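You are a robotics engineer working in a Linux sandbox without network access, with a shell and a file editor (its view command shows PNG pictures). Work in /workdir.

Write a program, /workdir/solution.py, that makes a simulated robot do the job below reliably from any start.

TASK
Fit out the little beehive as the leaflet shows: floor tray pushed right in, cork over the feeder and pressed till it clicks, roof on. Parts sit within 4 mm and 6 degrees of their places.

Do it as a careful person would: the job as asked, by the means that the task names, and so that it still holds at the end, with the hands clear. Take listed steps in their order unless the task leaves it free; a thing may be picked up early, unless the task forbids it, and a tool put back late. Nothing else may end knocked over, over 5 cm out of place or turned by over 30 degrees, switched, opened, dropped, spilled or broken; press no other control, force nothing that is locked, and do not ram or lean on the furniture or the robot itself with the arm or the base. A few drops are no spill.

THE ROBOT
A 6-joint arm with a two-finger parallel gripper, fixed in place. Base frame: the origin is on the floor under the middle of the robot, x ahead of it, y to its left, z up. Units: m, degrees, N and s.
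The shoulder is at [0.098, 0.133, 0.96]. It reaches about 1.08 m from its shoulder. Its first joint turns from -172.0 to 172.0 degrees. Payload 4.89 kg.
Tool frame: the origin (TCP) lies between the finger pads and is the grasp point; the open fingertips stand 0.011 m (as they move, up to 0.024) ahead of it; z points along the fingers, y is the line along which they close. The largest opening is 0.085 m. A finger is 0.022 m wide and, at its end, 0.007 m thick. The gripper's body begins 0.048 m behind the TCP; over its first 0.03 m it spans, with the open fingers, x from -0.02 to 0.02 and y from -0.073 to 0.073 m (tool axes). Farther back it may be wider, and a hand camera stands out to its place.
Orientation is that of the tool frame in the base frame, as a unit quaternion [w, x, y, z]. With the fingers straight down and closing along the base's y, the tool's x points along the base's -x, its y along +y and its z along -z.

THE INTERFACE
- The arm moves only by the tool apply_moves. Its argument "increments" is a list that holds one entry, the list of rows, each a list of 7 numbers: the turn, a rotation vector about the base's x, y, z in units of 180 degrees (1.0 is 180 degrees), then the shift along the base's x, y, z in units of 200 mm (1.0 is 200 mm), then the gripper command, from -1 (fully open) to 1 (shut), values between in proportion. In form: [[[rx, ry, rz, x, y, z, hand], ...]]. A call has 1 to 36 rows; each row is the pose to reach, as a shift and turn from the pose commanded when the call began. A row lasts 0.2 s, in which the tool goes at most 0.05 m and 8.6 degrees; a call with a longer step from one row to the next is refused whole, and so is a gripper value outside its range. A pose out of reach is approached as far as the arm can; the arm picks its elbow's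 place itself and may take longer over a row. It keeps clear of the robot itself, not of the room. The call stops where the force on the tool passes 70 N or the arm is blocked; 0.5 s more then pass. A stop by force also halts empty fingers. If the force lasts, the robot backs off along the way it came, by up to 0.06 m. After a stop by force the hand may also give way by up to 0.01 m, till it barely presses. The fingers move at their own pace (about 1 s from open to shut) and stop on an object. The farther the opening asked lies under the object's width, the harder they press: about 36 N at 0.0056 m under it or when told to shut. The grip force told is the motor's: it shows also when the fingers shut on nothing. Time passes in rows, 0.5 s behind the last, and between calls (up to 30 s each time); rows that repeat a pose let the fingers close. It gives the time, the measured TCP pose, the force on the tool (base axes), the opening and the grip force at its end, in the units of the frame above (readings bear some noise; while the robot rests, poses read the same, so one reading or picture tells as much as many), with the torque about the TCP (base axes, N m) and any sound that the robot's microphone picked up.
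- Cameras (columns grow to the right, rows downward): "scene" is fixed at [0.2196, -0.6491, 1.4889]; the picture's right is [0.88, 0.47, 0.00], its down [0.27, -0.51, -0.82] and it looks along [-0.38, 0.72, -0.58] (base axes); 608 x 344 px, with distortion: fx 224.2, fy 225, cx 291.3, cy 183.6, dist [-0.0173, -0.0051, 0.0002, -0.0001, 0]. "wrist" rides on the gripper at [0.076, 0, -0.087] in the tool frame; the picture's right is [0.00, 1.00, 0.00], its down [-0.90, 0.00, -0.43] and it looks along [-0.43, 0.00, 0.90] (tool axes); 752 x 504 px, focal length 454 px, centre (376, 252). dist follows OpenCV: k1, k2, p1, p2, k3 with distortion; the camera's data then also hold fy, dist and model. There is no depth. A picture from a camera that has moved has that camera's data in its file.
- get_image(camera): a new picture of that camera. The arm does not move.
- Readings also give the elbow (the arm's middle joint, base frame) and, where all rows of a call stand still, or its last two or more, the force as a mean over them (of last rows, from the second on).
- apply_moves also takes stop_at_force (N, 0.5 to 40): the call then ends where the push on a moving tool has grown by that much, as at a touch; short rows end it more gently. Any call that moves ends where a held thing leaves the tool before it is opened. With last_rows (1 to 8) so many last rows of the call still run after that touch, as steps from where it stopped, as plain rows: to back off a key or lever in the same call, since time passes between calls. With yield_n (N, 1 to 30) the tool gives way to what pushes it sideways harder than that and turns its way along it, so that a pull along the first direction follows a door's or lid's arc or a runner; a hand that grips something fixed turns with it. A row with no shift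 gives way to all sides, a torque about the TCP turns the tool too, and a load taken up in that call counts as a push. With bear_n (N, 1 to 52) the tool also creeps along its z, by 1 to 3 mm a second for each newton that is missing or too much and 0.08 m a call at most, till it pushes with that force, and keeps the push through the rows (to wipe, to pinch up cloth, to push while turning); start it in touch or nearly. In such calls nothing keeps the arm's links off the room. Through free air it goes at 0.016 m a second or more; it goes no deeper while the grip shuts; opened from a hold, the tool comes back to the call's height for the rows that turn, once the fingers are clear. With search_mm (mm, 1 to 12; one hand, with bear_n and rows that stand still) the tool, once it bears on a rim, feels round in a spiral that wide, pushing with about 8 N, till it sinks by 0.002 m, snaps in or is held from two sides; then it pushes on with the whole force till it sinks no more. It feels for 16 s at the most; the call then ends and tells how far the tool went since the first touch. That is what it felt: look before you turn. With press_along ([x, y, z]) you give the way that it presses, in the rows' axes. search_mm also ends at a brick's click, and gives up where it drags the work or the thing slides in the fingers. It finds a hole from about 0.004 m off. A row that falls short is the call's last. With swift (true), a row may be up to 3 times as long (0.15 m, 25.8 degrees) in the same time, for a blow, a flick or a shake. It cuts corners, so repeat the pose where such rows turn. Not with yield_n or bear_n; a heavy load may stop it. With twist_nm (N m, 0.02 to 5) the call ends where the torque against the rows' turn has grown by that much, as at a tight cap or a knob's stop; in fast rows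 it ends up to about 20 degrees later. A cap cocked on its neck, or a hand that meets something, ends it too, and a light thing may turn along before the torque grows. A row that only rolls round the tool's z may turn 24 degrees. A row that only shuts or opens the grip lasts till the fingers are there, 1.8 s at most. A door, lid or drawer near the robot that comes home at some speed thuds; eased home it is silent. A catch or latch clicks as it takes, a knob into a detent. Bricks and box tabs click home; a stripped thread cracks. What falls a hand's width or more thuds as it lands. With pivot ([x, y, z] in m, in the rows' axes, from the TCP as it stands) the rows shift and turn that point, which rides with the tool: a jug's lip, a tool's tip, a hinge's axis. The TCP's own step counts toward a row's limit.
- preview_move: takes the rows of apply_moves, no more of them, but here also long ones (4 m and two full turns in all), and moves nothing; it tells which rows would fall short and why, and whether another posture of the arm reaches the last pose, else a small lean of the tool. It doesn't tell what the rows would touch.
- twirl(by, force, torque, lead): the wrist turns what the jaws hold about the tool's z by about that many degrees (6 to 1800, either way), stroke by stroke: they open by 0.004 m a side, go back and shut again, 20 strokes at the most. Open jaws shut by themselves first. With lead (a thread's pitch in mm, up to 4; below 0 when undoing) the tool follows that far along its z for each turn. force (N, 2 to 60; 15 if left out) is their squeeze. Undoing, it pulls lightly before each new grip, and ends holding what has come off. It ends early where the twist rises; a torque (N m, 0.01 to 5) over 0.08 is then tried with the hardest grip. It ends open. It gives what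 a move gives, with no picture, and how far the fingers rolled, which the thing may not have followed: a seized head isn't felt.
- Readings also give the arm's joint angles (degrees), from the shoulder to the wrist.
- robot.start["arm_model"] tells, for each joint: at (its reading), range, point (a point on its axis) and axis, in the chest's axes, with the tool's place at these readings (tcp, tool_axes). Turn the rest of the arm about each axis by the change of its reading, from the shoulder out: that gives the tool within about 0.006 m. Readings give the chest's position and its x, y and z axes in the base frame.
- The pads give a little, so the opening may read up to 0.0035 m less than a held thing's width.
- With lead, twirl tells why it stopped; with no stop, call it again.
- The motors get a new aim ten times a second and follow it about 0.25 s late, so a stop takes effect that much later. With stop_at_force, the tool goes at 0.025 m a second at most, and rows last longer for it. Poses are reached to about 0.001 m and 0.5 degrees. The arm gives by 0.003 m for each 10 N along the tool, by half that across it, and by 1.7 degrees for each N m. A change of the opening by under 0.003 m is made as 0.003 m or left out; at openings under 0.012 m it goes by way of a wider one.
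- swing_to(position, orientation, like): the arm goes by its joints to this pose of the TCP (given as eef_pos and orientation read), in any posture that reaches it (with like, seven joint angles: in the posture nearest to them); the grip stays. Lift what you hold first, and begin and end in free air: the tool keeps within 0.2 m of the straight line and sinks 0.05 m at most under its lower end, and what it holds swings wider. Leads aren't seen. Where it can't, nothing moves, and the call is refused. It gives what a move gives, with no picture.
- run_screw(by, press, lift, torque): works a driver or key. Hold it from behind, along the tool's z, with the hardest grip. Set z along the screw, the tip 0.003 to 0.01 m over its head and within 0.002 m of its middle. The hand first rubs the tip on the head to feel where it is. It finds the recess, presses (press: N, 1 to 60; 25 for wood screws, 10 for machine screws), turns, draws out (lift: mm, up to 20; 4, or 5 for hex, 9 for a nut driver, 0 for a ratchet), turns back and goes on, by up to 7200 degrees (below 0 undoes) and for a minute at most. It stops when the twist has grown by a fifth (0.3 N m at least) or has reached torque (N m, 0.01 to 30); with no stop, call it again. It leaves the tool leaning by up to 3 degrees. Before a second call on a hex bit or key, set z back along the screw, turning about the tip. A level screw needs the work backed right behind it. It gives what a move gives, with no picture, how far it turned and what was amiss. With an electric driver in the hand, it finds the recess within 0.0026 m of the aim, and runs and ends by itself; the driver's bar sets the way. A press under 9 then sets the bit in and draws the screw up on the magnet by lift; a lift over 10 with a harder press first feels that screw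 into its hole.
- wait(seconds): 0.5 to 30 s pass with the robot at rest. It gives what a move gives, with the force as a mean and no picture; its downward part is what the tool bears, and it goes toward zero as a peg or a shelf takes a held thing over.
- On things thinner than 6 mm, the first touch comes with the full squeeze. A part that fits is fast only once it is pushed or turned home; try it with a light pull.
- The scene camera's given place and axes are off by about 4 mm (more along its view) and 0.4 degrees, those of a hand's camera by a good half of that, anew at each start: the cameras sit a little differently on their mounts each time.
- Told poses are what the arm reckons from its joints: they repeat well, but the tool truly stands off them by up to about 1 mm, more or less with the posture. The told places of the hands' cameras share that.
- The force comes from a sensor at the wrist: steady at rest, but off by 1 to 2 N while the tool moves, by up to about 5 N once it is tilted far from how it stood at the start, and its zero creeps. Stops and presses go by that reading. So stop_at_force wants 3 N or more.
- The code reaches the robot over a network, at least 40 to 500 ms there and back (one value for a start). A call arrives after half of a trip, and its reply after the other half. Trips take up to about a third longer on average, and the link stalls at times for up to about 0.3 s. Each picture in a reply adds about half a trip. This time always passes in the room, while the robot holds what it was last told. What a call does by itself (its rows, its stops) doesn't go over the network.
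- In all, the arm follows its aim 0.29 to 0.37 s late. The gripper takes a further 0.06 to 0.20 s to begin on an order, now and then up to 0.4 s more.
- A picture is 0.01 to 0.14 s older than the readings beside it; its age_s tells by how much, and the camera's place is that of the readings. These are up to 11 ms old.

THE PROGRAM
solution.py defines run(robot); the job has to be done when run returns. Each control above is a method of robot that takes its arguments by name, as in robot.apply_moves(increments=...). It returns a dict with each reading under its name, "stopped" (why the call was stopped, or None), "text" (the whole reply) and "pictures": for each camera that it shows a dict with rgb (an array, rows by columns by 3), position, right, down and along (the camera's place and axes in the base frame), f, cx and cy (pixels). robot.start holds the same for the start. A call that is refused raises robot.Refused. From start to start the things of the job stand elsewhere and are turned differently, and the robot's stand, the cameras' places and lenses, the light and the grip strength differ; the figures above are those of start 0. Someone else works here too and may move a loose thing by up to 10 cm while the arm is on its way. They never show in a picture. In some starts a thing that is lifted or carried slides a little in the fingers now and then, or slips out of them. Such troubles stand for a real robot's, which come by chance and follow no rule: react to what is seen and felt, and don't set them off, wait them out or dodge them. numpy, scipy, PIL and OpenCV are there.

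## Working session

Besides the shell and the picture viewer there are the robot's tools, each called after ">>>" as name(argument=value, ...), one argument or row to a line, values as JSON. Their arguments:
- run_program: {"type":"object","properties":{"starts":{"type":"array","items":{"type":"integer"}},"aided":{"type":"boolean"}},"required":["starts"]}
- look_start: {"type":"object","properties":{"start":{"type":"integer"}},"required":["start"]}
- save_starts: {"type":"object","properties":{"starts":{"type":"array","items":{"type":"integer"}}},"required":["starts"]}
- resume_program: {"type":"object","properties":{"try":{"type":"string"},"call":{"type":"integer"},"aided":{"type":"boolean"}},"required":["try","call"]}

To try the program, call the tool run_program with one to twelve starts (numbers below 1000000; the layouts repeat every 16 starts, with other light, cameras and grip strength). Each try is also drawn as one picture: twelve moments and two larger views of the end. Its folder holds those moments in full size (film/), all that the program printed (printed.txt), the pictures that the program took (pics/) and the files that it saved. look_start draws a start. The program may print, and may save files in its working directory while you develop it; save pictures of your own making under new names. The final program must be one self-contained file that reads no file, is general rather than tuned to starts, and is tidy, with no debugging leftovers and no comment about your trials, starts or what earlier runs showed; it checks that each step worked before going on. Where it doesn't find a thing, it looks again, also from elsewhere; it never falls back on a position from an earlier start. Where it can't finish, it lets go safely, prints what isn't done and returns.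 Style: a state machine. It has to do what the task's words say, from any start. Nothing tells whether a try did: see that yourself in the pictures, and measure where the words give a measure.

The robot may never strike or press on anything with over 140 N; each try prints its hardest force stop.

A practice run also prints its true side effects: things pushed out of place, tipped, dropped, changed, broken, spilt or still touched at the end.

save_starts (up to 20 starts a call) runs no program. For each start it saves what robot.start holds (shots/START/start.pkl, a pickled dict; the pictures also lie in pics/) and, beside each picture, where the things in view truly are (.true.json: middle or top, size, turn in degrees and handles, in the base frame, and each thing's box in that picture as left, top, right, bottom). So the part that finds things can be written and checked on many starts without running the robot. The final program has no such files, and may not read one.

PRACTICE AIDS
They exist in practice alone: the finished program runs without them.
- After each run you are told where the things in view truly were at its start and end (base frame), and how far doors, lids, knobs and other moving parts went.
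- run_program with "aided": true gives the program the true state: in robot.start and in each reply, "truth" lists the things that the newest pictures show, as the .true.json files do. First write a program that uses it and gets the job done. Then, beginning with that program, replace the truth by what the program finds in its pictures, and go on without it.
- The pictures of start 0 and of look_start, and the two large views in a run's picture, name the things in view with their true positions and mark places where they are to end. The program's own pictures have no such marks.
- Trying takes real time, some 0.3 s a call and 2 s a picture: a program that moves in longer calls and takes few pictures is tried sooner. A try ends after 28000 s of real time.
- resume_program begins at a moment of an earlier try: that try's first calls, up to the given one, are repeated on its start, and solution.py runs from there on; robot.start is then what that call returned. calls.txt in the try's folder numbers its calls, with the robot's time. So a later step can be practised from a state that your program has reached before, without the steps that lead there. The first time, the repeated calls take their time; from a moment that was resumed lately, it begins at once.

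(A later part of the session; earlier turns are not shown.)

```bash
cd /workdir; cat dev/p3_view.py dev/p4_arm.py
```

```text
# ---------------------------------------------------------------- pictures and edge fitting

class Mount:
    """How the hand camera truly sits, as a correction to its told place, and how firmly that is known."""

    def __init__(self):
        self.error = np.zeros(6)
        self.firmness = np.diag(1 / spread((3, 3, 3, 0.25, 0.25, 0.25)) ** 2)


class View:
    """A picture of the hand camera."""

    def __init__(self, picture, tool, opening, mount):
        self.rgb, self.tool, self.opening, self.mount = picture["rgb"], tool, opening, mount
        axes = np.array([picture["right"], picture["down"], picture["along"]], float).T
        u, _, vt = np.linalg.svd(axes)
        self.told = pose(picture["position"], u @ vt)
        self.f = np.array([picture["f"], picture.get("fy", picture["f"])])
        self.centre = np.array([picture["cx"], picture["cy"]]) - 0.5
        self.dist = np.array(picture.get("dist", np.zeros(5)), float)
        self.size = np.array(self.rgb.shape[1::-1])
        self.smooth = cv2.GaussianBlur(np.sqrt(self.rgb.astype(np.float32) + 8) * 16, (0, 0), 0.7)
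        self.hand, self.shades = self._hand_mask(), {}

    @property
    def camera(self):
        return self.told @ twist(self.mount.error)

    def slopes(self):
        """The blurred picture's gradients: rows, columns, colours, (right, down)."""
        return np.stack(np.gradient(cv2.GaussianBlur(self.smooth, (0, 0), 2.0), axis=(1, 0)), -1)

    def seen_from(self, tool):
        """The same camera with the tool at another pose, to tell what would be in sight from there."""
        view = copy.copy(self)
        view.told, view.tool = tool @ inv(self.tool) @ self.told, tool
        return view

    def _hand_mask(self):
        mask = np.zeros(self.rgb.shape[:2], np.uint8)
        for corners in finger_outlines(self.opening):
            uv = self.project(move(self.tool, corners))[0]
            cv2.fillConvexPoly(mask, cv2.convexHull(uv.astype(np.int32)), 1)
        return cv2.dilate(mask, np.ones((9, 9), np.uint8)) > 0

    def project(self, points, border=3):
        """Pixels of points in the base frame, and whether they lie in the picture."""
        q = move(inv(self.camera), points)
        xy = q[..., :2] / np.maximum(q[..., 2:], 0.005)
        ahead = q[..., 2] > 0.02
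        if self.dist.any():
            k1, k2, p1, p2, k3 = self.dist
            x, y = xy[..., 0], xy[..., 1]
            r = np.minimum(x * x + y * y, 2.0)
            xy = xy * (1 + r * (k1 + r * (k2 + r * k3)))[..., None] + np.stack(
                [2 * p1 * x * y + p2 * (r + 2 * x * x), p1 * (r + 2 * y * y) + 2 * p2 * x * y], -1)
        uv = xy * self.f + self.centre
        return uv, ahead & (uv > border).all(-1) & (uv < self.size - 1 - border).all(-1)

    def pixels(self, points):
        """Rows and columns of points, and whether the camera can see them past the fingers."""
        uv, inside = self.project(points)
        col = np.clip(uv[..., 0] + 0.5, 0, self.size[0] - 1).astype(int)
        row = np.clip(uv[..., 1] + 0.5, 0, self.size[1] - 1).astype(int)
        return row, col, inside & ~self.hand[row, col]

    def on_level(self, uv, z):
        """Where the rays through these pixels meet the level z."""
        K = np.array([[self.f[0], 0, self.centre[0]], [0, self.f[1], self.centre[1]], [0, 0, 1]])
        xy = cv2.undistortPoints(np.array(uv, float).reshape(-1, 1, 2), K, self.dist).reshape(-1, 2)
        C = self.camera
        rays = np.c_[xy, np.ones(len(xy))] @ C[:3, :3].T
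        return C[:3, 3] + rays * ((z - C[2, 3]) / np.minimum(rays[:, 2], -1e-3))[:, None]

    def unhidden(self, points, things):
        clear = np.ones(len(points), bool)
        for shape, T in things:
            back = inv(T)
            clear &= ~shape.hides(move(back, points), move(back, self.camera[:3, 3]))
        return clear

    def visible(self, shape, T, others=(), past_hand=False):
        """Indices of the shape's edge points that show in this picture."""
        sight = move(inv(T), self.camera[:3, 3]) - shape.points
        distance = np.linalg.norm(sight, axis=1)
        sight /= distance[:, None]
        a, b = np.sum(sight * shape.left, 1), np.sum(sight * shape.right, 1)
        narrower = np.minimum(a * shape.widths[:, 0], b * shape.widths[:, 1]) * self.f[0] / distance
        points = move(T, shape.points)
        seen = self.project(points)[1] if past_hand else self.pixels(points)[2]
        seen &= (a * b < 0) | shape.sharp & (np.minimum(a, b) > 0.05) & (narrower > 2.5)
        k = np.flatnonzero(seen & (np.abs(np.sum(sight * shape.tangents, 1)) < 0.999))
        lifted = move(T, shape.points[k] + 0.2 * MM * (shape.left[k] + shape.right[k]))
        return k[self.unhidden(lifted, [(shape, T), *others])]

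    def edge_hits(self, shape, T, k, reach):
        """For edge points: their pixels, normals, the offsets to the likeliest picture edge, and the trust in it.

        An edge is trusted as far as one of its sides is plain.
        """
        uv = self.project(move(T, shape.points[k]))[0]
        along = self.project(move(T, shape.points[k] + 0.2 * MM * shape.tangents[k]))[0] - uv
        along /= np.linalg.norm(along, axis=1, keepdims=True) + 1e-9
        normal = np.stack([-along[:, 1], along[:, 0]], 1)
        steps = np.arange(-np.ceil(reach) - 6, np.ceil(reach) + 6.1, 0.5)
        spots = uv[:, None] + steps[None, :, None] * normal[:, None]
        profile = 0
        for side in (-2, -1, 0, 1, 2):
            at = (spots + side * along[:, None]).astype(np.float32)
            profile = profile + cv2.remap(self.smooth, at[..., 0], at[..., 1], cv2.INTER_LINEAR) / 5
        slope = np.linalg.norm(profile[:, 2:] - profile[:, :-2], axis=2)
        before, peak, after = slope[:, 10:-12], slope[:, 11:-11], slope[:, 12:-10]
        offsets = steps[12:-12] + 0.25 * (before - after) / np.minimum(before - 2 * peak + after, -1e-6)
        busy = cv2.blur(slope, (7, 1))
        plain = 1 / (1 + (np.minimum(busy[:, 3:-19], busy[:, 19:-3]) / 7) ** 2)
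        is_peak = (peak >= before) & (peak > after) & (peak > 3.5)
        merit = np.where(is_peak, np.sqrt(np.minimum(peak, 40)) * plain * np.exp(-(offsets / reach) ** 2), 0)
        best = np.arange(len(k)), merit.argmax(1)
        return uv, normal, offsets[best], (merit[best] > 0.5) * plain[best]

    def equations(self, shape, T, k, reach):
        """Weighted least-squares rows that draw the edges onto the picture's: by the thing's twist, by the mount's."""
        _, normal, offset, trust = self.edge_hits(shape, T, k, reach)
        p = shape.points[k]
        to_camera = inv(self.camera) @ T
        q = move(to_camera, p)
        n = normal * self.f / q[:, 2:]
        pull = np.c_[n, -np.sum(n * q[:, :2], 1) / q[:, 2]]
        local = pull @ to_camera[:3, :3]
        weight = np.sqrt(trust / (1 + (offset / (0.25 * reach)) ** 2))
        by_thing = np.c_[local, np.cross(p, local)] * weight[:, None]
        by_mount = -np.c_[pull, np.cross(q, pull)] * weight[:, None]
        return by_thing, by_mount, offset * weight


ON_TABLE = (50, 50, 0.02, 0.01, 0.01, 30)
FREE = (20, 20, 20, 20, 20, 20)


def spread(sigmas):
    """A pose's uncertainty, from mm and degrees to m and radians."""
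    return np.array(sigmas, float) * np.r_[[MM] * 3, [np.pi / 180] * 3]


def fit(views, shape, T, sigmas=ON_TABLE, others=(), reaches=(6, 4, 3, 2, 2, 1.5, 1.5), pivot=np.eye(4), prior=None):
    """Draws the pose T onto the pictures' edges; sigmas tell how far it may stray from the prior, in the pivot's axes."""
    carry = np.kron(np.eye(2), pivot[:3, :3])
    carry[:3, 3:] = np.cross(pivot[:3, 3], np.eye(3)).T @ pivot[:3, :3]
    prior = T if prior is None else prior
    stiff = np.diag(1 / spread(sigmas) ** 2)
    for i, reach in enumerate(reaches):
        if i % 3 == 0:
            seen = [(v, k) for v in views for k in [v.visible(shape, T, others)] if len(k)]
        off = inv(prior @ pivot) @ T @ pivot
        H, g = stiff.copy(), -stiff @ np.r_[off[:3, 3], rotvec(off)]
        for view, k in seen:
            J, _, r = view.equations(shape, T, k, reach)
            J = J @ carry
            H += J.T @ J
            g += J.T @ r
        T = T @ pivot @ twist(np.linalg.solve(H, g)) @ inv(pivot)
    return twist(np.r_[T[:3, 3], rotvec(T)])


def edge_match(views, shape, T, others=()):
    """The share of the shape's visible edge points that lie on a picture edge, and their number."""
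    good = total = 0
    for view in views:
        k = view.visible(shape, T, others)
        if len(k):
            _, _, offset, trust = view.edge_hits(shape, T, k, 2.0)
            good += np.sum(trust * np.exp(-(offset / 1.1) ** 2))
            total += len(k)
    return good / max(total, 1), total


def search(views, shape, T, sigmas, others=(), pivot=np.eye(4), keep=5):
    """Fits from the pose T and from the likeliest poses round it; gives the best fit's pose, match and edge count."""
    draws = np.random.default_rng(0).normal(size=(2500, 6)) * np.linspace(0.15, 1, 2500)[:, None] ** 0.5
    steps = np.tile(np.eye(4), (len(draws), 1, 1))
    steps[:, :3, 3], turns = np.split(draws * spread(sigmas), 2, axis=1)
    steps[:, :3, :3] = Rotation.from_rotvec(turns).as_matrix()
    poses, scores = T @ pivot @ steps @ inv(pivot), np.zeros(len(draws))
    for view in views:
        k = view.visible(shape, T, others)
        if len(k):
            k = k[::1 + len(k) // 200]
            normals = view.edge_hits(shape, T, k, 1)[1]
            row, col, seen = view.pixels(shape.points[k] @ poses[:, :3, :3].transpose(0, 2, 1) + poses[:, None, :3, 3])
            across = np.linalg.norm(np.sum(view.slopes[row, col] * normals[:, None], -1), axis=-1)
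            scores += np.sum(np.sqrt(np.minimum(across, 12)) * seen, 1)
    starts, corners = [T], shape.cage[::1 + len(shape.cage) // 12]
    for start in poses[np.argsort(-scores)[:60]]:
        if len(starts) <= keep and all(np.abs(move(start, corners) - move(s, corners)).max() > 2.5 * MM for s in starts):
            starts.append(start)
    fits = [fit(views, shape, start, sigmas, others, (8, 5, 4, 3, 2, 2, 1.5, 1.5), pivot, T) for start in starts]
    found = [(F, *edge_match(views, shape, F, others)) for F in fits]
    return max(found, key=lambda f: f[1] * f[2] ** 0.3 * (1.03 if f is found[0] else 1))


def calibrate(mount, views, things):
    """Fits the camera's mount to the open finger pads and to things (shape, pose) on the table; gives their poses."""
    pads, things = pad_shape(views[0].opening), [(shape, levelled(T)) for shape, T in things]
    stiff, prior = np.tile(1 / spread(ON_TABLE) ** 2, 1 + len(things)), mount.error
    for reach in (4, 3, 3, 2, 2, 1.5, 1.5, 1.5):
        H, g = np.diag(stiff), np.zeros(len(stiff))
        H[:6, :6], g[:6] = mount.firmness, mount.firmness @ (prior - mount.error)
        for view in views:
            for i, (shape, T) in enumerate(things):
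                k = view.visible(shape, T, things[:i] + things[i + 1:])
                if len(k):
                    by_thing, by_mount, r = view.equations(shape, T, k, reach)
                    J, at = np.c_[by_mount, by_thing], np.r_[0:6, 6 + 6 * i:12 + 6 * i]
                    H[np.ix_(at, at)] += J.T @ J
                    g[at] += J.T @ r
            _, J, r = view.equations(pads, view.tool, view.visible(pads, view.tool, past_hand=True), reach + 1)
            H[:6, :6] += J.T @ J / len(views)
            g[:6] += J.T @ r / len(views)
        step = np.linalg.solve(H, g).reshape(-1, 6)
        mount.error = mount.error + step[0]
        things = [(shape, T @ twist(s)) for (shape, T), s in zip(things, step[1:])]
    mount.firmness = np.linalg.inv(np.linalg.inv(H)[:6, :6])
    return [T for _, T in things]


def line_up(mount, views):
    """A first guess of the mount: the shift that puts the finger pads' edges on the strongest edges in the pictures."""
    view, pads = views[0], pad_shape(views[0].opening)
    mean = cv2.GaussianBlur(np.mean([v.smooth.mean(-1) for v in views], 0), (0, 0), 1.5)
    slopes = np.stack(np.gradient(mean)[::-1], -1)
    k = view.visible(pads, view.tool, past_hand=True)
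    normals, points = view.edge_hits(pads, view.tool, k, 1)[1], move(view.tool, pads.points[k])
    shifts = np.array(list(itertools.product(np.arange(-6, 6.1, 0.5) * MM, repeat=3)))
    uv = view.project(points - (shifts @ view.camera[:3, :3].T)[:, None])[0]
    col, row = np.clip(uv + 0.5, 0, view.size - 1).astype(int).transpose(2, 0, 1)
    mount.error = mount.error + np.r_[shifts[np.sqrt(np.abs(np.sum(slopes[row, col] * normals, -1))).sum(1).argmax()], 0, 0, 0]


# ---------------------------------------------------------------- the arm

class Kinematics:
    """The arm's joints for tool poses and back, in the elbow-up posture. Angles are in degrees."""

    UPPER, FORE, SIDE, WRIST, HAND = 0.425, 0.392, 0.134, 0.1, 0.242

    def __init__(self, start):
        model = start["arm_model"]
        self.shoulder = np.array(start["chest position"]) + model["point"][0]
        limits = np.delete(np.array(model["range"], float), 2, axis=0)
        self.low = np.maximum(limits[:, 0], [-124, -64, 2, -64, 14, -180])
        self.high = np.minimum(limits[:, 1], [124, 112, 156, 219, 166, 180])
        self.spare = np.array([4, 4, 11, 4, 4, 4])

    def joints(self, poses, at_ease=False):
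        """Joint angles for a stack of poses; NaN where one is out of reach or, if asked, close to a joint's end."""
        poses = np.asarray(poses).reshape(-1, 4, 4)
        ahead, across = poses[:, :3, 2], poses[:, :3, 0]
        w = poses[:, :3, 3] - self.HAND * ahead - self.shoulder
        with np.errstate(invalid="ignore"):
            base = np.arctan2(w[:, 1], w[:, 0]) - np.arcsin(self.SIDE / np.hypot(w[:, 0], w[:, 1]))
            out = np.stack([np.cos(base), np.sin(base), 0 * base], 1)
            swing = np.arccos(np.clip(np.sum(ahead * np.cross(Z, out), 1), -1, 1))
            pitch = np.arctan2(-ahead[:, 2], np.sum(ahead * out, 1))
            offset = out * np.sin(pitch)[:, None] + Z * np.cos(pitch)[:, None]
            r, h = np.sum(w * out, 1) - self.WRIST * np.sin(pitch), w[:, 2] - self.WRIST * np.cos(pitch)
            elbow = np.arccos((r * r + h * h - self.UPPER ** 2 - self.FORE ** 2) / (2 * self.UPPER * self.FORE))
            lift = np.arctan2(r, h) - np.arctan2(self.FORE * np.sin(elbow), self.UPPER + self.FORE * np.cos(elbow))
            roll = np.arctan2(np.sum(np.cross(-offset, across) * ahead, 1), np.sum(-offset * across, 1))
            q = np.degrees(np.stack([base, lift, elbow, lift + elbow + np.pi / 2 - pitch, swing, roll], 1))
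            q[~(np.minimum(q - self.low, self.high - q) >= self.spare * at_ease).all(1)] = np.nan
        return q

    def reaches(self, poses, at_ease=True):
        """Whether the arm can pass through these poses one after the other."""
        q = self.joints(poses, at_ease)
        return not np.isnan(q).any() and (len(q) < 2 or np.abs(np.diff(q, axis=0)).max() < 40)

    def links(self, q):
        """Elbow, end of the forearm, the two wrist points and the tool's poses for a stack of joint angles."""
        base, lift, elbow, bend, swing, roll = np.radians(np.atleast_2d(q)).T
        out = np.stack([np.cos(base), np.sin(base), 0 * base], 1)
        side = np.cross(Z, out)

        def leaning(angle):
            return out * np.sin(angle)[:, None] + Z * np.cos(angle)[:, None]

        pitch = lift + elbow + np.pi / 2 - bend
        knee = self.shoulder + self.UPPER * leaning(lift)
        fore = knee + self.FORE * leaning(lift + elbow)
        first = fore + self.SIDE * side
        second = first + self.WRIST * leaning(pitch)
        ahead = leaning(pitch + np.pi / 2) * np.sin(swing)[:, None] + side * np.cos(swing)[:, None]
        across = -leaning(pitch) * np.cos(roll)[:, None] - np.cross(ahead, leaning(pitch)) * np.sin(roll)[:, None]
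        poses = np.tile(np.eye(4), (len(base), 1, 1))
        poses[:, :3] = np.stack([across, np.cross(ahead, across), ahead, second + self.HAND * ahead], 2)
        return knee, fore, first, second, poses

    def spheres(self, q):
        """Spheres (x, y, z, radius) along the forearm and the wrist, for a stack of joint angles."""
        knee, fore, first, second, _ = self.links(q)
        runs = ((knee, fore, (0.3, 0.45, 0.6, 0.72, 0.84, 0.94)), (fore, first, (-0.1, 0.25, 0.6, 0.95)),
                (first, second, (0.3, 0.65, 1.05)))
        centres = np.stack([a + (b - a) * t for a, b, ts in runs for t in ts], 1)
        return np.concatenate([centres, np.full(centres.shape[:2] + (1,), 0.046)], 2)


def straight(A, B, step=0.012, degrees=5.0):
    """Poses along the straight way from A to B, both included."""
    distance, angle = apart(A, B)
    return [blend(A, B, t) for t in np.linspace(0, 1, 2 + int(max(distance / step, angle / degrees)))]


def pointing(heading, lean=0.0, roll=0.0):
    """A tool pose that points down, leaning toward the heading; without roll, the camera stands behind it."""
    return turn(Z, heading) @ turn(Y, 180 - lean) @ turn(Z, roll)


def viewing(target, distance, heading, pitch):
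    """The tool pose from which the camera sees the target along this heading and pitch."""
    camera = shift(*target) @ turn(Z, heading) @ turn(Y, 90 + pitch) @ turn(Z, 90) @ shift(z=-distance)
    u, _, vt = np.linalg.svd(CAMERA[:3, :3])
    return camera @ inv(pose(CAMERA[:3, 3], u @ vt))


class Arm:
    """Moves the robot. It keeps the latest readings, and the pose last commanded as its aim."""

    def __init__(self, robot):
        self.robot, self.mount = robot, Mount()
        self.kinematics = Kinematics(robot.start)
        self.grip, self.clicked, self.random = -1.0, False, np.random.default_rng(0)
        self.read(robot.start)
        self.aim = self.tool

    def read(self, reply):
        self.reply = reply
        w, *xyz = reply["orientation"]
        self.tool = pose(reply["eef_pos"], Rotation.from_quat([*xyz, w]).as_matrix())
        self.opening = float(np.clip(reply["opening"], 0, WIDEST + MM))
        self.clicked |= any(sound in str(reply.get("heard")) for sound in ("snap", "click"))
        self.force = np.array(reply.get("mean force", reply["force"]), float)
        return reply

    def run(self, poses, **options):
        """Goes through the poses, one a row; tells why it was stopped, or None."""
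        for first in range(0, len(poses), 36):
            part = poses[first:first + 36]
            rows = [[*(rotvec(T[:3, :3] @ self.aim[:3, :3].T) / np.pi), *((T[:3, 3] - self.aim[:3, 3]) / 0.2), self.grip]
                    for T in part]
            stopped = self.read(self.robot.apply_moves(increments=[np.array(rows, float).tolist()], **options))["stopped"]
            if stopped:
                passed = [T for a, b in zip([self.aim] + part, part) for T in straight(a, b, 0.2 * MM, 1)]
                nearest = min(passed, key=lambda T: np.dot(apart(T, self.tool), (1, MM)))
                self.aim = nearest if "row's line" in stopped else self.tool
                return stopped
            self.aim = part[-1]
        return None

    def follow(self, way, speed=0.2, spin=38.0, **options):
        """Goes along a way of poses at about this speed (m/s and degrees/s), easing in and out if it is fast."""
        way, fast = [self.aim] + list(way), speed > 0.05
        costs = [max(d / speed, a / spin) + 1e-9 for d, a in map(apart, way, way[1:])]
        times = np.r_[0, np.cumsum(costs)]
        pace = np.ones(int(np.ceil(times[-1] / 0.2)) + fast)
        pace[[0, -1]] = 0.5 if fast else 1
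        poses = []
        for t in np.cumsum(pace) / pace.sum() * times[-1]:
            i = min(np.searchsorted(times, t, "right") - 1, len(costs) - 1)
            poses.append(blend(way[i], way[i + 1], (t - times[i]) / costs[i]))
        stopped = self.run(poses + poses[-1:] * fast, **options)
        if fast and not stopped:
            self.aim = blend(self.aim, self.tool, 0.4)
        return stopped

    def settle(self, target, points, tolerance, weights=(1, 1, 0.3)):
        """Comes to a pose in free air anew until these points of the tool frame stand within the tolerance.

        The arm leaves out small corrections, but each fresh approach ends a little differently.
        """
        for tries in range(12):
            error = move(self.tool, points) - move(target, points)
            if np.linalg.norm(error * weights, axis=1).max() < tolerance * (1 + 0.07 * tries):
                break
            self.aim = blend(self.aim, self.tool, 1 / (tries + 2))
            signs = self.random.choice((-1, 1), 5)
            aside = pose(target[:3, 3] + np.r_[signs[:2], 1] * 1.3 * MM, (turn(signs[2:], 0.9) @ target)[:3, :3])
            self.run([aside, target, target])
        note("settle", tries, np.abs(error).max(0) * 1000)
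        self.aim = target

    def open_to(self, opening):
        grip, self.grip = self.grip, float(np.clip(1 - 2 * opening / WIDEST, -1, 1))
        if grip != self.grip:
            self.run([self.aim])

    def picture(self):
        return View(self.robot.get_image(camera="wrist")["pictures"]["wrist"], self.tool, self.opening, self.mount)
```

```bash
cd /workdir; cat dev/p5_find.py dev/p6_things.py dev/p7_scene.py
```

```text
# ---------------------------------------------------------------- finding things by their colours

# Logarithms of red to green, of green to blue and of the brightness, less the table's: middle and spread.
COLOURS = {"table": ((0, 0, -0.15), (0.045, 0.05, 0.45)), "wood": ((0.22, 0.01, 0.4), (0.07, 0.055, 0.22)),
           "cork": ((0.34, 0.16, -0.05), (0.06, 0.07, 0.3)), "white": ((0.11, -0.17, 0.55), (0.06, 0.06, 0.25)),
           "blue": ((-0.2, -0.65, -0.25), (0.16, 0.19, 0.5)), "green": ((-0.55, 0.2, -0.8), (0.17, 0.14, 0.7)),
           "yellow": ((0.4, 1.0, -0.35), (0.12, 0.3, 0.55)), "red": ((0.92, -0.02, -0.25), (0.16, 0.1, 0.4))}


def hues(rgb):
    level = np.log(cv2.blur(rgb, (3, 3)).astype(np.float32) + 6)
    return np.stack([level[..., 0] - level[..., 1], level[..., 1] - level[..., 2], level.mean(-1)], -1)


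def table_hue(views):
    """The colour of the table top, the commonest pale green in the pictures."""
    h = np.vstack([hues(v.rgb)[::4, ::4].reshape(-1, 3) for v in views])
    hue = np.median(h[(np.abs(h[:, 1] - h[:, 0] - 0.39) < 0.21) & (np.abs(h[:, 0] + h[:, 1] - 0.15) < 0.4)], 0)
    return np.median(h[np.linalg.norm(h[:, :2] - hue[:2], axis=1) < 0.08], 0)


def likeness(view, colour, table):
    """How much each pixel looks like this colour, from 0 to 1."""
    if colour not in view.shades:
        h = hues(view.rgb) - np.float32(table)
        bare = np.hypot(h[..., 0], h[..., 1]) < 0.06
        h[..., 2] -= np.clip(np.median(h[bare, 2]), -0.3, 0.3) if bare.mean() > 0.05 else 0
        middle, width = np.float32(COLOURS[colour])
        view.shades[colour] = 1 / (1 + (np.sum(((h - middle) / width) ** 2, -1) / 5) ** 3)
    return view.shades[colour]


def covered(view, things):
    """The pixels that the hand or these things cover."""
    mask = view.hand.astype(np.uint8)
    for shape, T in things:
        for solid in shape.solids:
            corners = move(T, solid.corners)
            if move(inv(view.camera), corners)[:, 2].min() > 0.02:
                cv2.fillConvexPoly(mask, cv2.convexHull(view.project(corners)[0].astype(np.int32)), 1)
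    return mask > 0


class Blot:
    """A thing's look from afar: solids of one colour, known by the contrast across their outlines."""

    def __init__(self, colour, solids, blur):
        self.colour, self.blur = colour, blur * MM
        rows = np.vstack([s.edge_points(2.2 * blur) for s in solids])
        self.points, _, self.left, self.right = np.split(rows[:, :12], 4, axis=1)
        self.outward = (self.left + self.right) / np.linalg.norm(self.left + self.right, axis=1, keepdims=True)
        self.middle = self.points.mean(0)
        self.radius = np.linalg.norm(self.points - self.middle, axis=1).max()

    def contrast(self, shades, poses, blur):
        """For a stack of poses, how well the outline parts this colour from others in the (view, shade) pairs."""
        total, count = np.zeros(len(poses)), np.zeros(len(poses))
        for view, shade in shades:
            near = np.flatnonzero(view.project(poses[:, :3] @ np.r_[self.middle, 1], -250)[1])
            eyes = np.einsum("nji,nj->ni", poses[near, :3, :3], view.camera[:3, 3] - poses[near, :3, 3])
            a, b = (eyes @ n.T - np.sum(self.points * n, 1) for n in (self.left, self.right))
            i, k = np.nonzero(a * b < 0)
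            T = poses[near[i]]
            at = np.einsum("nij,nj->ni", T[:, :3, :3], self.points[k]) + T[:, :3, 3]
            out = np.einsum("nij,nj->ni", T[:, :3, :3], self.outward[k]) * blur
            sides = [np.where(seen, shade[row, col], np.nan) for row, col, seen in map(view.pixels, (at - out, at + out))]
            known = ~np.isnan(sides[0] - sides[1])
            total += np.bincount(near[i[known]], (sides[0] - sides[1])[known], len(poses))
            count += np.bincount(near[i[known]], minlength=len(poses))
        return total / (count + 0.12 * len(self.points))

    def guesses(self, shades, rest, cells, keep=6):
        """The likeliest poses over the table's cells, for the thing lying as the pose rest tells."""
        middle = move(rest, self.middle)
        rest = shift(-middle[0], -middle[1]) @ rest
        present = np.zeros(len(cells), bool)
        for view, shade in shades:
            size = int(view.f[0] * self.radius / max(view.camera[2, 3] - TABLE - middle[2], 0.1)) | 1
            row, col, seen = view.pixels(np.c_[cells, np.full(len(cells), TABLE + middle[2])])
            present |= seen & (cv2.blur(np.nan_to_num(shade), (size, size))[row, col] > 0.08)
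        spin = min(np.degrees(1.3 * self.blur / self.radius), 20)
        places = np.array([(x, y, a) for x, y in cells[present] for a in np.arange(0, 360, spin)]).reshape(-1, 3)

        def score(batch, blur):
            return np.concatenate([self.contrast(shades, planars(batch[i:i + 4000]) @ rest, blur)
                                   for i in range(0, len(batch), 4000)])

        found, scores = [], score(places, self.blur) if len(places) else np.zeros(1)
        steps = np.array(list(itertools.product((0, -1, 1), repeat=3))) * (self.blur, self.blur, spin)
        while len(found) < keep and scores.max() > 0.12:
            place = places[scores.argmax()]
            scores[(np.hypot(*(places[:, :2] - place[:2]).T) < self.radius / 2) & (np.abs(wrap(places[:, 2] - place[2])) < 50)] = 0
            for share in (0.7, 0.5, 0.35, 0.25, 0.15, 0.1):
                near = score(place + share * steps, max(min(1.5 * share, 1) * self.blur, 3 * MM))
                place = place + share * steps[near.argmax()]
            found.append((near.max(), planar(*place) @ rest))
        return found


# ---------------------------------------------------------------- the things and the ways to hold them

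UPRIGHT = np.eye(4)
FACE_DOWN, ON_BACK = resting(GATE, turn(X, 68)), resting(GATE, turn(X, -90))


class Grasp:
    """A way to hold a thing: where the closed fingertips stand (mm), the line of closing, and where the hand is."""

    def __init__(self, tip, closing, body, width, opening, cost=0.0):
        self.width, self.opening, self.cost = width * MM, opening * MM, cost
        self.loosened = min(max(width + 5.5, 15), opening) * MM
        z, y = -unit(body), unit(closing)
        self.pose = self.entry = pose(np.array(tip) * MM - z * tip_ahead(self.width), np.array([np.cross(y, z), y, z]).T)

    def askew(self, axis, degrees):
        """The same grasp, come to at an angle about this axis: the closing fingers turn the thing into line."""
        grasp, tip = copy.copy(self), shift(*move(self.pose, (0, 0, tip_ahead(self.width) - 8 * MM)))
        grasp.entry, grasp.cost = tip @ turn(axis, degrees) @ inv(tip) @ self.pose, self.cost + abs(degrees) / 12
        return grasp

    def clears_table(self, T):
        """Whether the open hand is clear of the table when the thing has the pose T over it."""
        spheres = hand_spheres(self.opening)
        return (move(T @ self.pose, spheres[:, :3])[:, 2] > spheres[:, 3]).all()


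class Lay:
    """A way to lay a thing on the table: how it comes to rest, the poses in which it may be let go, and the grasps to use."""

    def __init__(self, shape, rest, grasps, releases=None):
        centring = shift(*-move(rest, shape.middle)[:2])
        self.rest, self.grasps = centring @ rest, grasps
        self.releases = [centring @ resting(shape, T) for T in releases or [rest]]


def from_above(x, y, z, closing, width, opening, leans=(0, 15, 30, 42, 52), cost=0.0):
    """Grasps down to the height z, upright or leaning, with the camera on either side."""
    side = np.cross(closing, Z)
    return [Grasp((x, y, z + 11 * np.sin(abs(a))), s * np.array(closing), Z * np.cos(a) + side * np.sin(a),
                  width, opening, cost + abs(a))
            for a in np.radians(sorted({*leans, *(-a for a in leans)})) for s in (1, -1)]


def all_round(z, width, opening, step, leans):
    return [g for a in np.radians(np.arange(0, 180, step))
            for g in from_above(0, 0, z, (np.cos(a), np.sin(a), 0), width, opening, leans)]


def lug_grasps():
    """Grasps on the gate's lug, with the hand leaning from the gate's top toward its front."""
    return [Grasp((0, -16 + 2.5 * np.sin(a), 59), s * X, Z * np.cos(a) - Y * np.sin(a), 10, 30, abs(a - 0.7))
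            for a in np.radians((22, 30, 36, 42, 48, 55)) for s in (1, -1)]


def side_grasps():
    """Grasps on the gate's two sides, from its back."""
    bodies = [Y * np.cos(a) + Z * np.sin(a) for a in np.radians(np.r_[-36:12:4, 12:81:8])]
    return [Grasp((0, -1.5, z) - 9 * body, s * X, body, 60, opening, 0.02 * abs(58 - z) + (80 - opening) / 20)
            for body in bodies for s in (1, -1) for z in (58, 46, 66) for opening in (80, 70)]


def end_grasps():
    """Grasps on the gate's two ends: square to its plate, or level when it lies face down."""
    bodies = [Y * np.cos(a) + X * np.sin(a) for a in np.radians(np.arange(-70, 71, 10))]
    square = [Grasp((x, -1.5, 36) - 8 * body, s * Z, body, 72, 85, 1 + abs(x) / 40)
              for body in bodies for s in (1, -1) for x in (-16, -8, 0, 8, 16)]
    middle = move(FACE_DOWN, GATE.corners)[:, 1].min() / MM + 38
    level = [g for x in (0, -6, 6) for g in from_above(x, middle, 1.3, Y, 76, 85, (0, 15, 22, 28, 32, 36, 42), 1.5 + abs(x) / 30)]
    for grasp in level:
        grasp.pose = grasp.entry = inv(FACE_DOWN) @ grasp.pose
    return square + level


def skewed_grasps():
    """Grasps on the gate's sides, for when it lies face down and the hand can't come square to it."""
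    return [g.askew(FACE_DOWN[2, :3], a) for g in side_grasps() if g.opening > 0.075 for a in (-24, -16, -8, 8, 16, 24)]


class Thing:
    """A thing of the job: what it looks like, how it may lie and be held, and where it is."""

    def __init__(self, name, shape, blot, grasps=(), rests=(UPRIGHT,), alike=1, play=(1, 6, 1)):
        self.name, self.shape, self.blot, self.grasps, self.rests = name, shape, blot, grasps, rests
        self.play = np.array([5, 0.6, 5, *play])
        self.turns = [turn(Z, 360 * i / alike) for i in range(alike)]
        self.pose = self.holder = self.seat = None
        self.lost, self.haunts, self.lays = False, [], [Lay(shape, UPRIGHT, grasps)]

    @property
    def body(self):
        return self.shape, self.pose

    @property
    def middle(self):
        return move(self.pose, self.shape.middle)


def outline_of(*solids):
    return [Solid(np.vstack([s.corners for s in solids]) / MM)]


def kit():
    """The things of the job, in the order in which they are easiest to find."""
    gate_rests = [FACE_DOWN, ON_BACK, resting(GATE, turn(X, 90)), shift(z=6 * MM)]
    gate_rests += [resting(GATE, turn(X, 84) @ turn(Z, a)) for a in (-50, -28, 28, 50)]
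    things = [
        Thing("hive", HIVE, Blot("yellow", [box(both(122), both(68), (FLOOR, RIM))], 18),
              [g for y in both(62) for g in from_above(0, y, 110, Y, 12, 40, (0, 15))]),
        Thing("roof", ROOF, Blot("red", outline_of(*ROOF.solids[:2]), 20),
              [g for x in (0, -20, 20) for g in from_above(x, 0, 61, Y, 20, 42, cost=abs(x) / 20)], alike=2),
        Thing("crown board", BOARD, Blot("wood", BOARD.solids[:1], 18),
              [g for closing, cost in ((X, 0), (Y, 0.6)) for g in from_above(0, 0, 7.5, closing, 22, 44, (0, 15, 30), cost)], play=(1, 6, 6)),
        Thing("floor tray", TRAY, Blot("white", outline_of(*TRAY.solids), 18),
              from_above(-101.5, 0, 5.5, X, 7, 26, (0, 15, 30)), play=(0.1, 6, 0.3)),
        Thing("feeder", FEEDER, Blot("green", outline_of(*FEEDER.solids), 14),
              from_above(0, 0, 82, Y, 8, 32, (0, 15)), alike=2),
        Thing("rack", RACK, None),
        Thing("gate", GATE, Blot("blue", [box(both(30), (-3, 0), (0, 72))], 10), lug_grasps(), gate_rests),
        Thing("gate holder", STAND, Blot("cork", outline_of(*STAND.solids), 10), alike=2),
        Thing("cork", CORK, Blot("cork", [prism(circle(0, 0, 20, 12), 2, (7, 19))], 8),
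              all_round(8.5, 40, 62, 15, (0, 15, 25, 32, 40)), alike=12),
        Thing("excluder", EXCLUDER, None, from_above(0, 0, 95, X, 4, 20, (0, 15, 30)), alike=2)]
    bar_grasps = [g for z in (87, 90.5, 94) for g in from_above(0, 0, z, X, 18, 29, (0, 15, 30), (z - 87) / 40)]
    things += [Thing(f"frame {i + 1}", FRAME, None, bar_grasps, alike=2) for i in range(4)]
    things = {thing.name: thing for thing in things}
    things["gate"].lays = [Lay(GATE, ON_BACK, side_grasps(), [shift(y=-6 * MM) @ turn(X, -a) for a in (32, 24, 17)]),
                           Lay(GATE, FACE_DOWN, side_grasps() + skewed_grasps() + end_grasps(), [turn(X, a) for a in (69, 77, 85)])]
    return things


# ---------------------------------------------------------------- the table and what stands on it

class TableMap:
    """The table's outline and the heights of whatever stands on it besides the things of the job."""

    CELL, CORNER, SIZE = 0.01, np.array([-0.3, -0.8]), (180, 220)
    LEVELS = (0.03, 0.06, 0.1, 0.16, 0.3)

    def __init__(self, views, hue, bodies):
        cells = np.stack(np.meshgrid(*map(np.arange, self.SIZE), indexing="ij"), -1) * self.CELL + self.CORNER
        clear = np.zeros((1 + len(self.LEVELS), *self.SIZE), bool)
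        other, shown = np.zeros((2, *self.SIZE), bool)
        for view in views:
            green = cv2.medianBlur(np.uint8(likeness(view, "table", hue) > 0.4), 5) > 0
            hidden = covered(view, bodies)
            for i, level in enumerate((0,) + self.LEVELS):
                row, col, seen = view.pixels(np.insert(cells, 2, TABLE + level, axis=2))
                clear[i] |= seen & green[row, col]
                if i == 0:
                    other |= seen & ~hidden[row, col]
                    shown |= seen
        bare = cv2.morphologyEx(np.uint8(clear[0]), cv2.MORPH_OPEN, np.ones((5, 5), np.uint8))
        top, taken = np.zeros((2, *self.SIZE), np.uint8)
        cv2.fillConvexPoly(top, cv2.convexHull(cv2.findNonZero(bare)), 1)
        for shape, T in bodies:
            cv2.fillConvexPoly(taken, cv2.convexHull(np.int32(self.cell(move(T, shape.corners)))[::-1].T.copy()), 1)
        self.inside = cv2.distanceTransform(top, cv2.DIST_L2, 5) * self.CELL
        strange = (self.inside > 0.025) & ~clear[0] & (other | ~shown) & ~cv2.dilate(taken, np.ones((3, 3), np.uint8)).astype(bool)
        strange = cv2.morphologyEx(np.uint8(strange), cv2.MORPH_OPEN, np.ones((3, 3), np.uint8)) > 0
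        self.away = [cv2.distanceTransform(np.uint8(~strange | c), cv2.DIST_L2, 5) * self.CELL - self.CELL
                     for c in np.logical_or.accumulate(clear[:-1])]

    def cell(self, points):
        index = np.clip(np.round((points[..., :2] - self.CORNER) / self.CELL), 0, np.array(self.SIZE) - 1).astype(int)
        return index[..., 0], index[..., 1]

    def depth(self, points):
        """How far the points are from the unknown things."""
        at = self.cell(points)
        return np.min([np.maximum(away[at], points[..., 2] - TABLE - level) for away, level in zip(self.away, self.LEVELS)], 0)

    def margin(self, points):
        """How far the points lie within the table's edge."""
        return self.inside[self.cell(points)]


class Scene:
    """Where the things are, and how much room they leave."""

    def __init__(self, kinematics):
        self.kinematics, self.things = kinematics, kit()
        self.hue = self.table = None
        racked = [(f"frame {i + 1}", x) for i, x in enumerate(RACK_SLOTS)] + [("excluder", RACK_SHEET)]
        for name, x in racked:
            self.things[name].holder, self.things[name].seat = self.things["rack"], at_mm(x, 0, 8)

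    def contents(self, holder):
        return [thing for thing in self.things.values() if thing.holder is holder]

    def bodies(self, *but):
        return [thing.body for thing in self.things.values() if thing.pose is not None and thing not in but]

    def place(self, thing, T):
        """Notes a thing's pose; what sits in it goes along."""
        thing.pose, thing.lost = T, False
        for part in self.contents(thing):
            part.pose = T @ part.seat

    def cells(self, step, near=None, within=0.0):
        """Places on the table, all over it or near a point."""
        cells = np.array(list(itertools.product(np.arange(-0.2, 1.4, step), np.arange(-0.7, 1.3, step))))
        reach = np.linalg.norm(cells - self.kinematics.shoulder[:2], axis=1)
        keep = (reach > 0.25) & (reach < 1.25)
        return cells[keep if near is None else keep & (np.linalg.norm(cells - near[:2], axis=1) < within)]

    def looks(self, thing):
        """The shape and the blot by which a thing is known; the rack is known by what stands in it."""
        if thing.name != "rack":
            return thing.shape, thing.blot
        parts = [[Solid(move(t.seat, s.corners) / MM, s.drawn) for s in t.shape.solids] for t in self.contents(thing)]
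        bars = [solids[0] for t, solids in zip(self.contents(thing), parts) if t.shape is FRAME]
        return Shape(sum(parts, RACK.solids), 7), Blot("wood", bars or outline_of(*RACK.solids), 10)

    def seek(self, thing, views, near=None, within=0.2):
        """The thing's pose as these pictures show it, or None."""
        (shape, blot), others = self.looks(thing), self.bodies(thing, *self.contents(thing))
        screens = [(s, at) for s, at in others if s.radius > 0.06]
        shades = [(v, np.where(covered(v, screens), np.nan, likeness(v, blot.colour, self.hue))) for v in views]
        cells = self.cells(1.2 * blot.blur, near, within)
        guesses = [g for rest in thing.rests for g in blot.guesses(shades, rest, cells)]
        guesses = sorted(guesses, key=lambda g: -g[0])[:12]
        sigmas = (30, 30, 30, 15, 15, 15) if len(thing.rests) > 1 else (50, 50, 1, 0.5, 0.5, 30)
        best, found = 1.0, None
        for contrast, T in guesses:
            if contrast > 0.55 * guesses[0][0]:
                T = fit(views, shape, T, sigmas, others, (8, 6, 4, 3, 3, 2, 2, 1.5))
                merit = 1.5 * edge_match(views, shape, T, others)[0] + blot.contrast(shades, T[None], 4 * MM)[0]
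                if merit > best and not any(s.depth(move(inv(at) @ T, shape.middle[None]))[0] < 0 for s, at in others):
                    best, found = merit, T
        return found

    def gaps(self, points, bodies, table=True):
        """How far the points are from these bodies, the unknown things and the table."""
        flat = points.reshape(-1, 3)
        gap = np.minimum(flat[:, 2] - TABLE if table else 1.0, self.table.depth(flat))
        for shape, T in bodies:
            local = move(inv(T), flat)
            near = np.flatnonzero(((local > shape.low - 0.11) & (local < shape.high + 0.11)).all(1))
            if len(near):
                gap[near] = np.minimum(gap[near], shape.depth(local[near]))
        return gap.reshape(points.shape[:-1])

    def fallen(self, thing, T):
        """Where a thing comes to stand if it sinks straight down from the pose T."""
        falls = np.arange(0, 0.5, 0.004)
        gaps = self.gaps(move(T, thing.shape.cage) - falls[:, None, None] * Z, self.bodies(thing)).min(1)
        return shift(z=-falls[np.argmax(gaps < 0.001)]) @ T

    def free_cells(self, step, bodies, radius):
        """Points of the table within easy reach that have so much room round them, and their room."""
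        cells = self.cells(step, self.kinematics.shoulder, 0.85)
        points = np.c_[cells, np.full(len(cells), TABLE + 0.003)]
        room = np.minimum(self.gaps(points, bodies, table=False), self.table.margin(points) - 0.02)
        return points[room > radius], room[room > radius]

    def is_free(self, shape, T, bodies):
        """Whether a thing at T would stand well on the table and clear of these bodies."""
        foot = move(T, shape.cage) * (1, 1, 0) + (0, 0, TABLE + 0.003)
        return self.table.margin(foot).min() > 0.03 and self.gaps(np.vstack([foot, foot + 0.03 * Z]), bodies, table=False).min() > 0.015

    def clearances(self, poses, opening, bodies, load=None):
        """For each tool pose, the room of the fingers, the rest of the arm, and a load (shape, pose in hand)."""
        hand, arm = hand_spheres(opening), self.kinematics.spheres(np.nan_to_num(self.kinematics.joints(poses)))
        carried = np.zeros((0, 3)) if load is None else move(load[1], load[0].cage)
        points = np.vstack([hand[:, :3], carried]) @ poses[:, :3, :3].transpose(0, 2, 1) + poses[:, None, :3, 3]
        gap = self.gaps(np.concatenate([arm[..., :3], points], 1), bodies)
        gap -= np.r_[arm[0, :, 3], hand[:, 3], np.zeros(len(carried))]
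        parts = np.split(gap, np.cumsum([arm.shape[1], FINGER_SPHERES, len(hand) - FINGER_SPHERES]), axis=1)
        links, fingers, palm, rest = (part.min(1, initial=1.0) for part in parts)
        return np.stack([fingers, np.minimum(palm, links), rest], 1)

    def room(self, poses, opening, bodies, load=None):
        """The least of these clearances along a way; below zero if the arm can't follow it at ease."""
        poses = np.asarray(poses).reshape(-1, 4, 4)
        return self.clearances(poses, opening, bodies, load).min(0) if self.kinematics.reaches(poses) else np.full(3, -1.0)

    def raised(self, T, level):
        """The pose raised to a level, and drawn toward the robot as far as it takes to be within reach."""
        inward = unit((self.kinematics.shoulder - T[:3, 3]) * (1, 1, 0))
        poses = np.array([shift(*(inward * pull + Z * max(level - T[2, 3], 0))) @ T for pull in np.arange(0, 0.3, 0.02)])
        q = np.vstack([self.kinematics.joints(poses, at_ease) for at_ease in (True, False)])
        return poses[np.argmax(~np.isnan(q[:, 0])) % len(poses)]

    def tracks(self, start, end, count):
        """Ways from start to end, without regard to their height: the arm's own arc, and ones that bend away from it."""
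        ends, random = self.kinematics.joints([start, end]), np.random.default_rng(0)
        s = np.linspace(0, 1, 10 + int(max(np.abs(ends[1] - ends[0]) * (0.5, 0.45, 0.3, 0.2, 0.2, 0.12))))[:, None]
        even, tracks = ends[0] + s * (ends[1] - ends[0]), []
        for wide in np.linspace(0, 0.25, count):
            early = random.uniform(0, 0.6) * (wide > 0)
            turning = ends[0] + np.clip((s - early) / (0.4 if wide else 1), 0, 1) * (ends[1] - ends[0])
            track = self.kinematics.links(np.c_[even[:, 0], turning[:, 1:]])[-1]
            track[:, :3, 3] = self.kinematics.links(even)[-1][:, :3, 3]
            track[:, :2, 3] += 3 * s * (1 - s) * np.c_[1 - s, s] @ random.normal(size=(2, 2)) * wide
            tracks.append(track)
        return np.array(tracks)

    def route(self, start, end, opening, bodies, load, margin, count):
        """A way of tool poses that keeps a margin from all things, or None; a load stays low and over the table."""
        if np.isnan(self.kinematics.joints([start, end])).any():
            return None
        ends = np.array([start, end])
        there = np.minimum(self.clearances(ends, opening, bodies, load), margin) - MM

        def free(poses, share):
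            away = np.linalg.norm((poses[:, None] - ends)[..., :3, :] * (0.05, 0.05, 0.05, 1), axis=(2, 3))
            wanted = np.minimum((there + 0.3 * share * away[..., None]).min(1), share * margin)
            return (self.clearances(poses, opening, bodies, load) >= wanted).all(1)

        tracks = self.tracks(start, end, count)
        run = np.cumsum(np.linalg.norm(np.diff(tracks, axis=1, prepend=tracks[:, :1])[..., :2, :] * (0.05, 0.05, 0.05, 1), axis=(2, 3)), 1)
        poses = tracks.reshape(-1, 4, 4)
        poses[:, 2, 3] = min(ends[:, 2, 3])
        blocked = np.flatnonzero(~free(poses, 1))
        poses[blocked, 2, 3] += 0.32
        for step in (0.16, 0.08, 0.04, 0.02, 0.01)[:5 * bool(len(blocked))]:
            poses[blocked, 2, 3] -= step * free(shift(z=-step) @ poses[blocked], 1)
        needed = np.c_[np.full(count, start[2, 3]), tracks[..., 2, 3], np.full(count, end[2, 3])]
        needed[:, 1:-1] = np.max([needed[:, 1:-1], np.c_[needed[:, 1], needed[:, 1:-2]], np.c_[needed[:, 2:-1], needed[:, -2]]], 0)
        spans = np.abs(run[..., None] - np.pad(run, ((0, 0), (1, 1)), "edge")[:, None])
        tracks[..., 2, 3] = (needed[:, None] - (0.3 if load is None else 2.5) * spans).max(2)
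        ways = np.concatenate([np.tile(start, (count, 1, 1, 1)), tracks, np.tile(end, (count, 1, 1, 1))], 1)
        steps = np.linalg.norm(np.diff(ways, axis=1)[..., :3, :] * (0.07, 0.07, 0.07, 1), axis=(2, 3))
        for way in ways[np.argsort(np.sum(steps * (0.5 + self.hazard(ways[:, 1:], load)), 1))]:
            if self.kinematics.reaches(way, at_ease=False):
                way = np.array([T for a, b in zip(way, way[1:]) for T in straight(a, b)[1:]])
                if free(way, 0.5).all():
                    return way
        return None

    def hazard(self, poses, load):
        """How bad it would be to lose the load at these tool poses: the worse, the higher and the nearer to the table's edge."""
        if load is None:
            return 0.0
        T = poses @ load[1]
        height = np.maximum((T[..., 2, :3] @ load[0].cage.T).min(-1) + T[..., 2, 3] - TABLE, 0)
        return height / 0.1 + 6 * np.exp(-self.table.margin((T @ np.r_[load[0].middle, 1])[..., :3]) / (0.02 + 0.4 * height))
```

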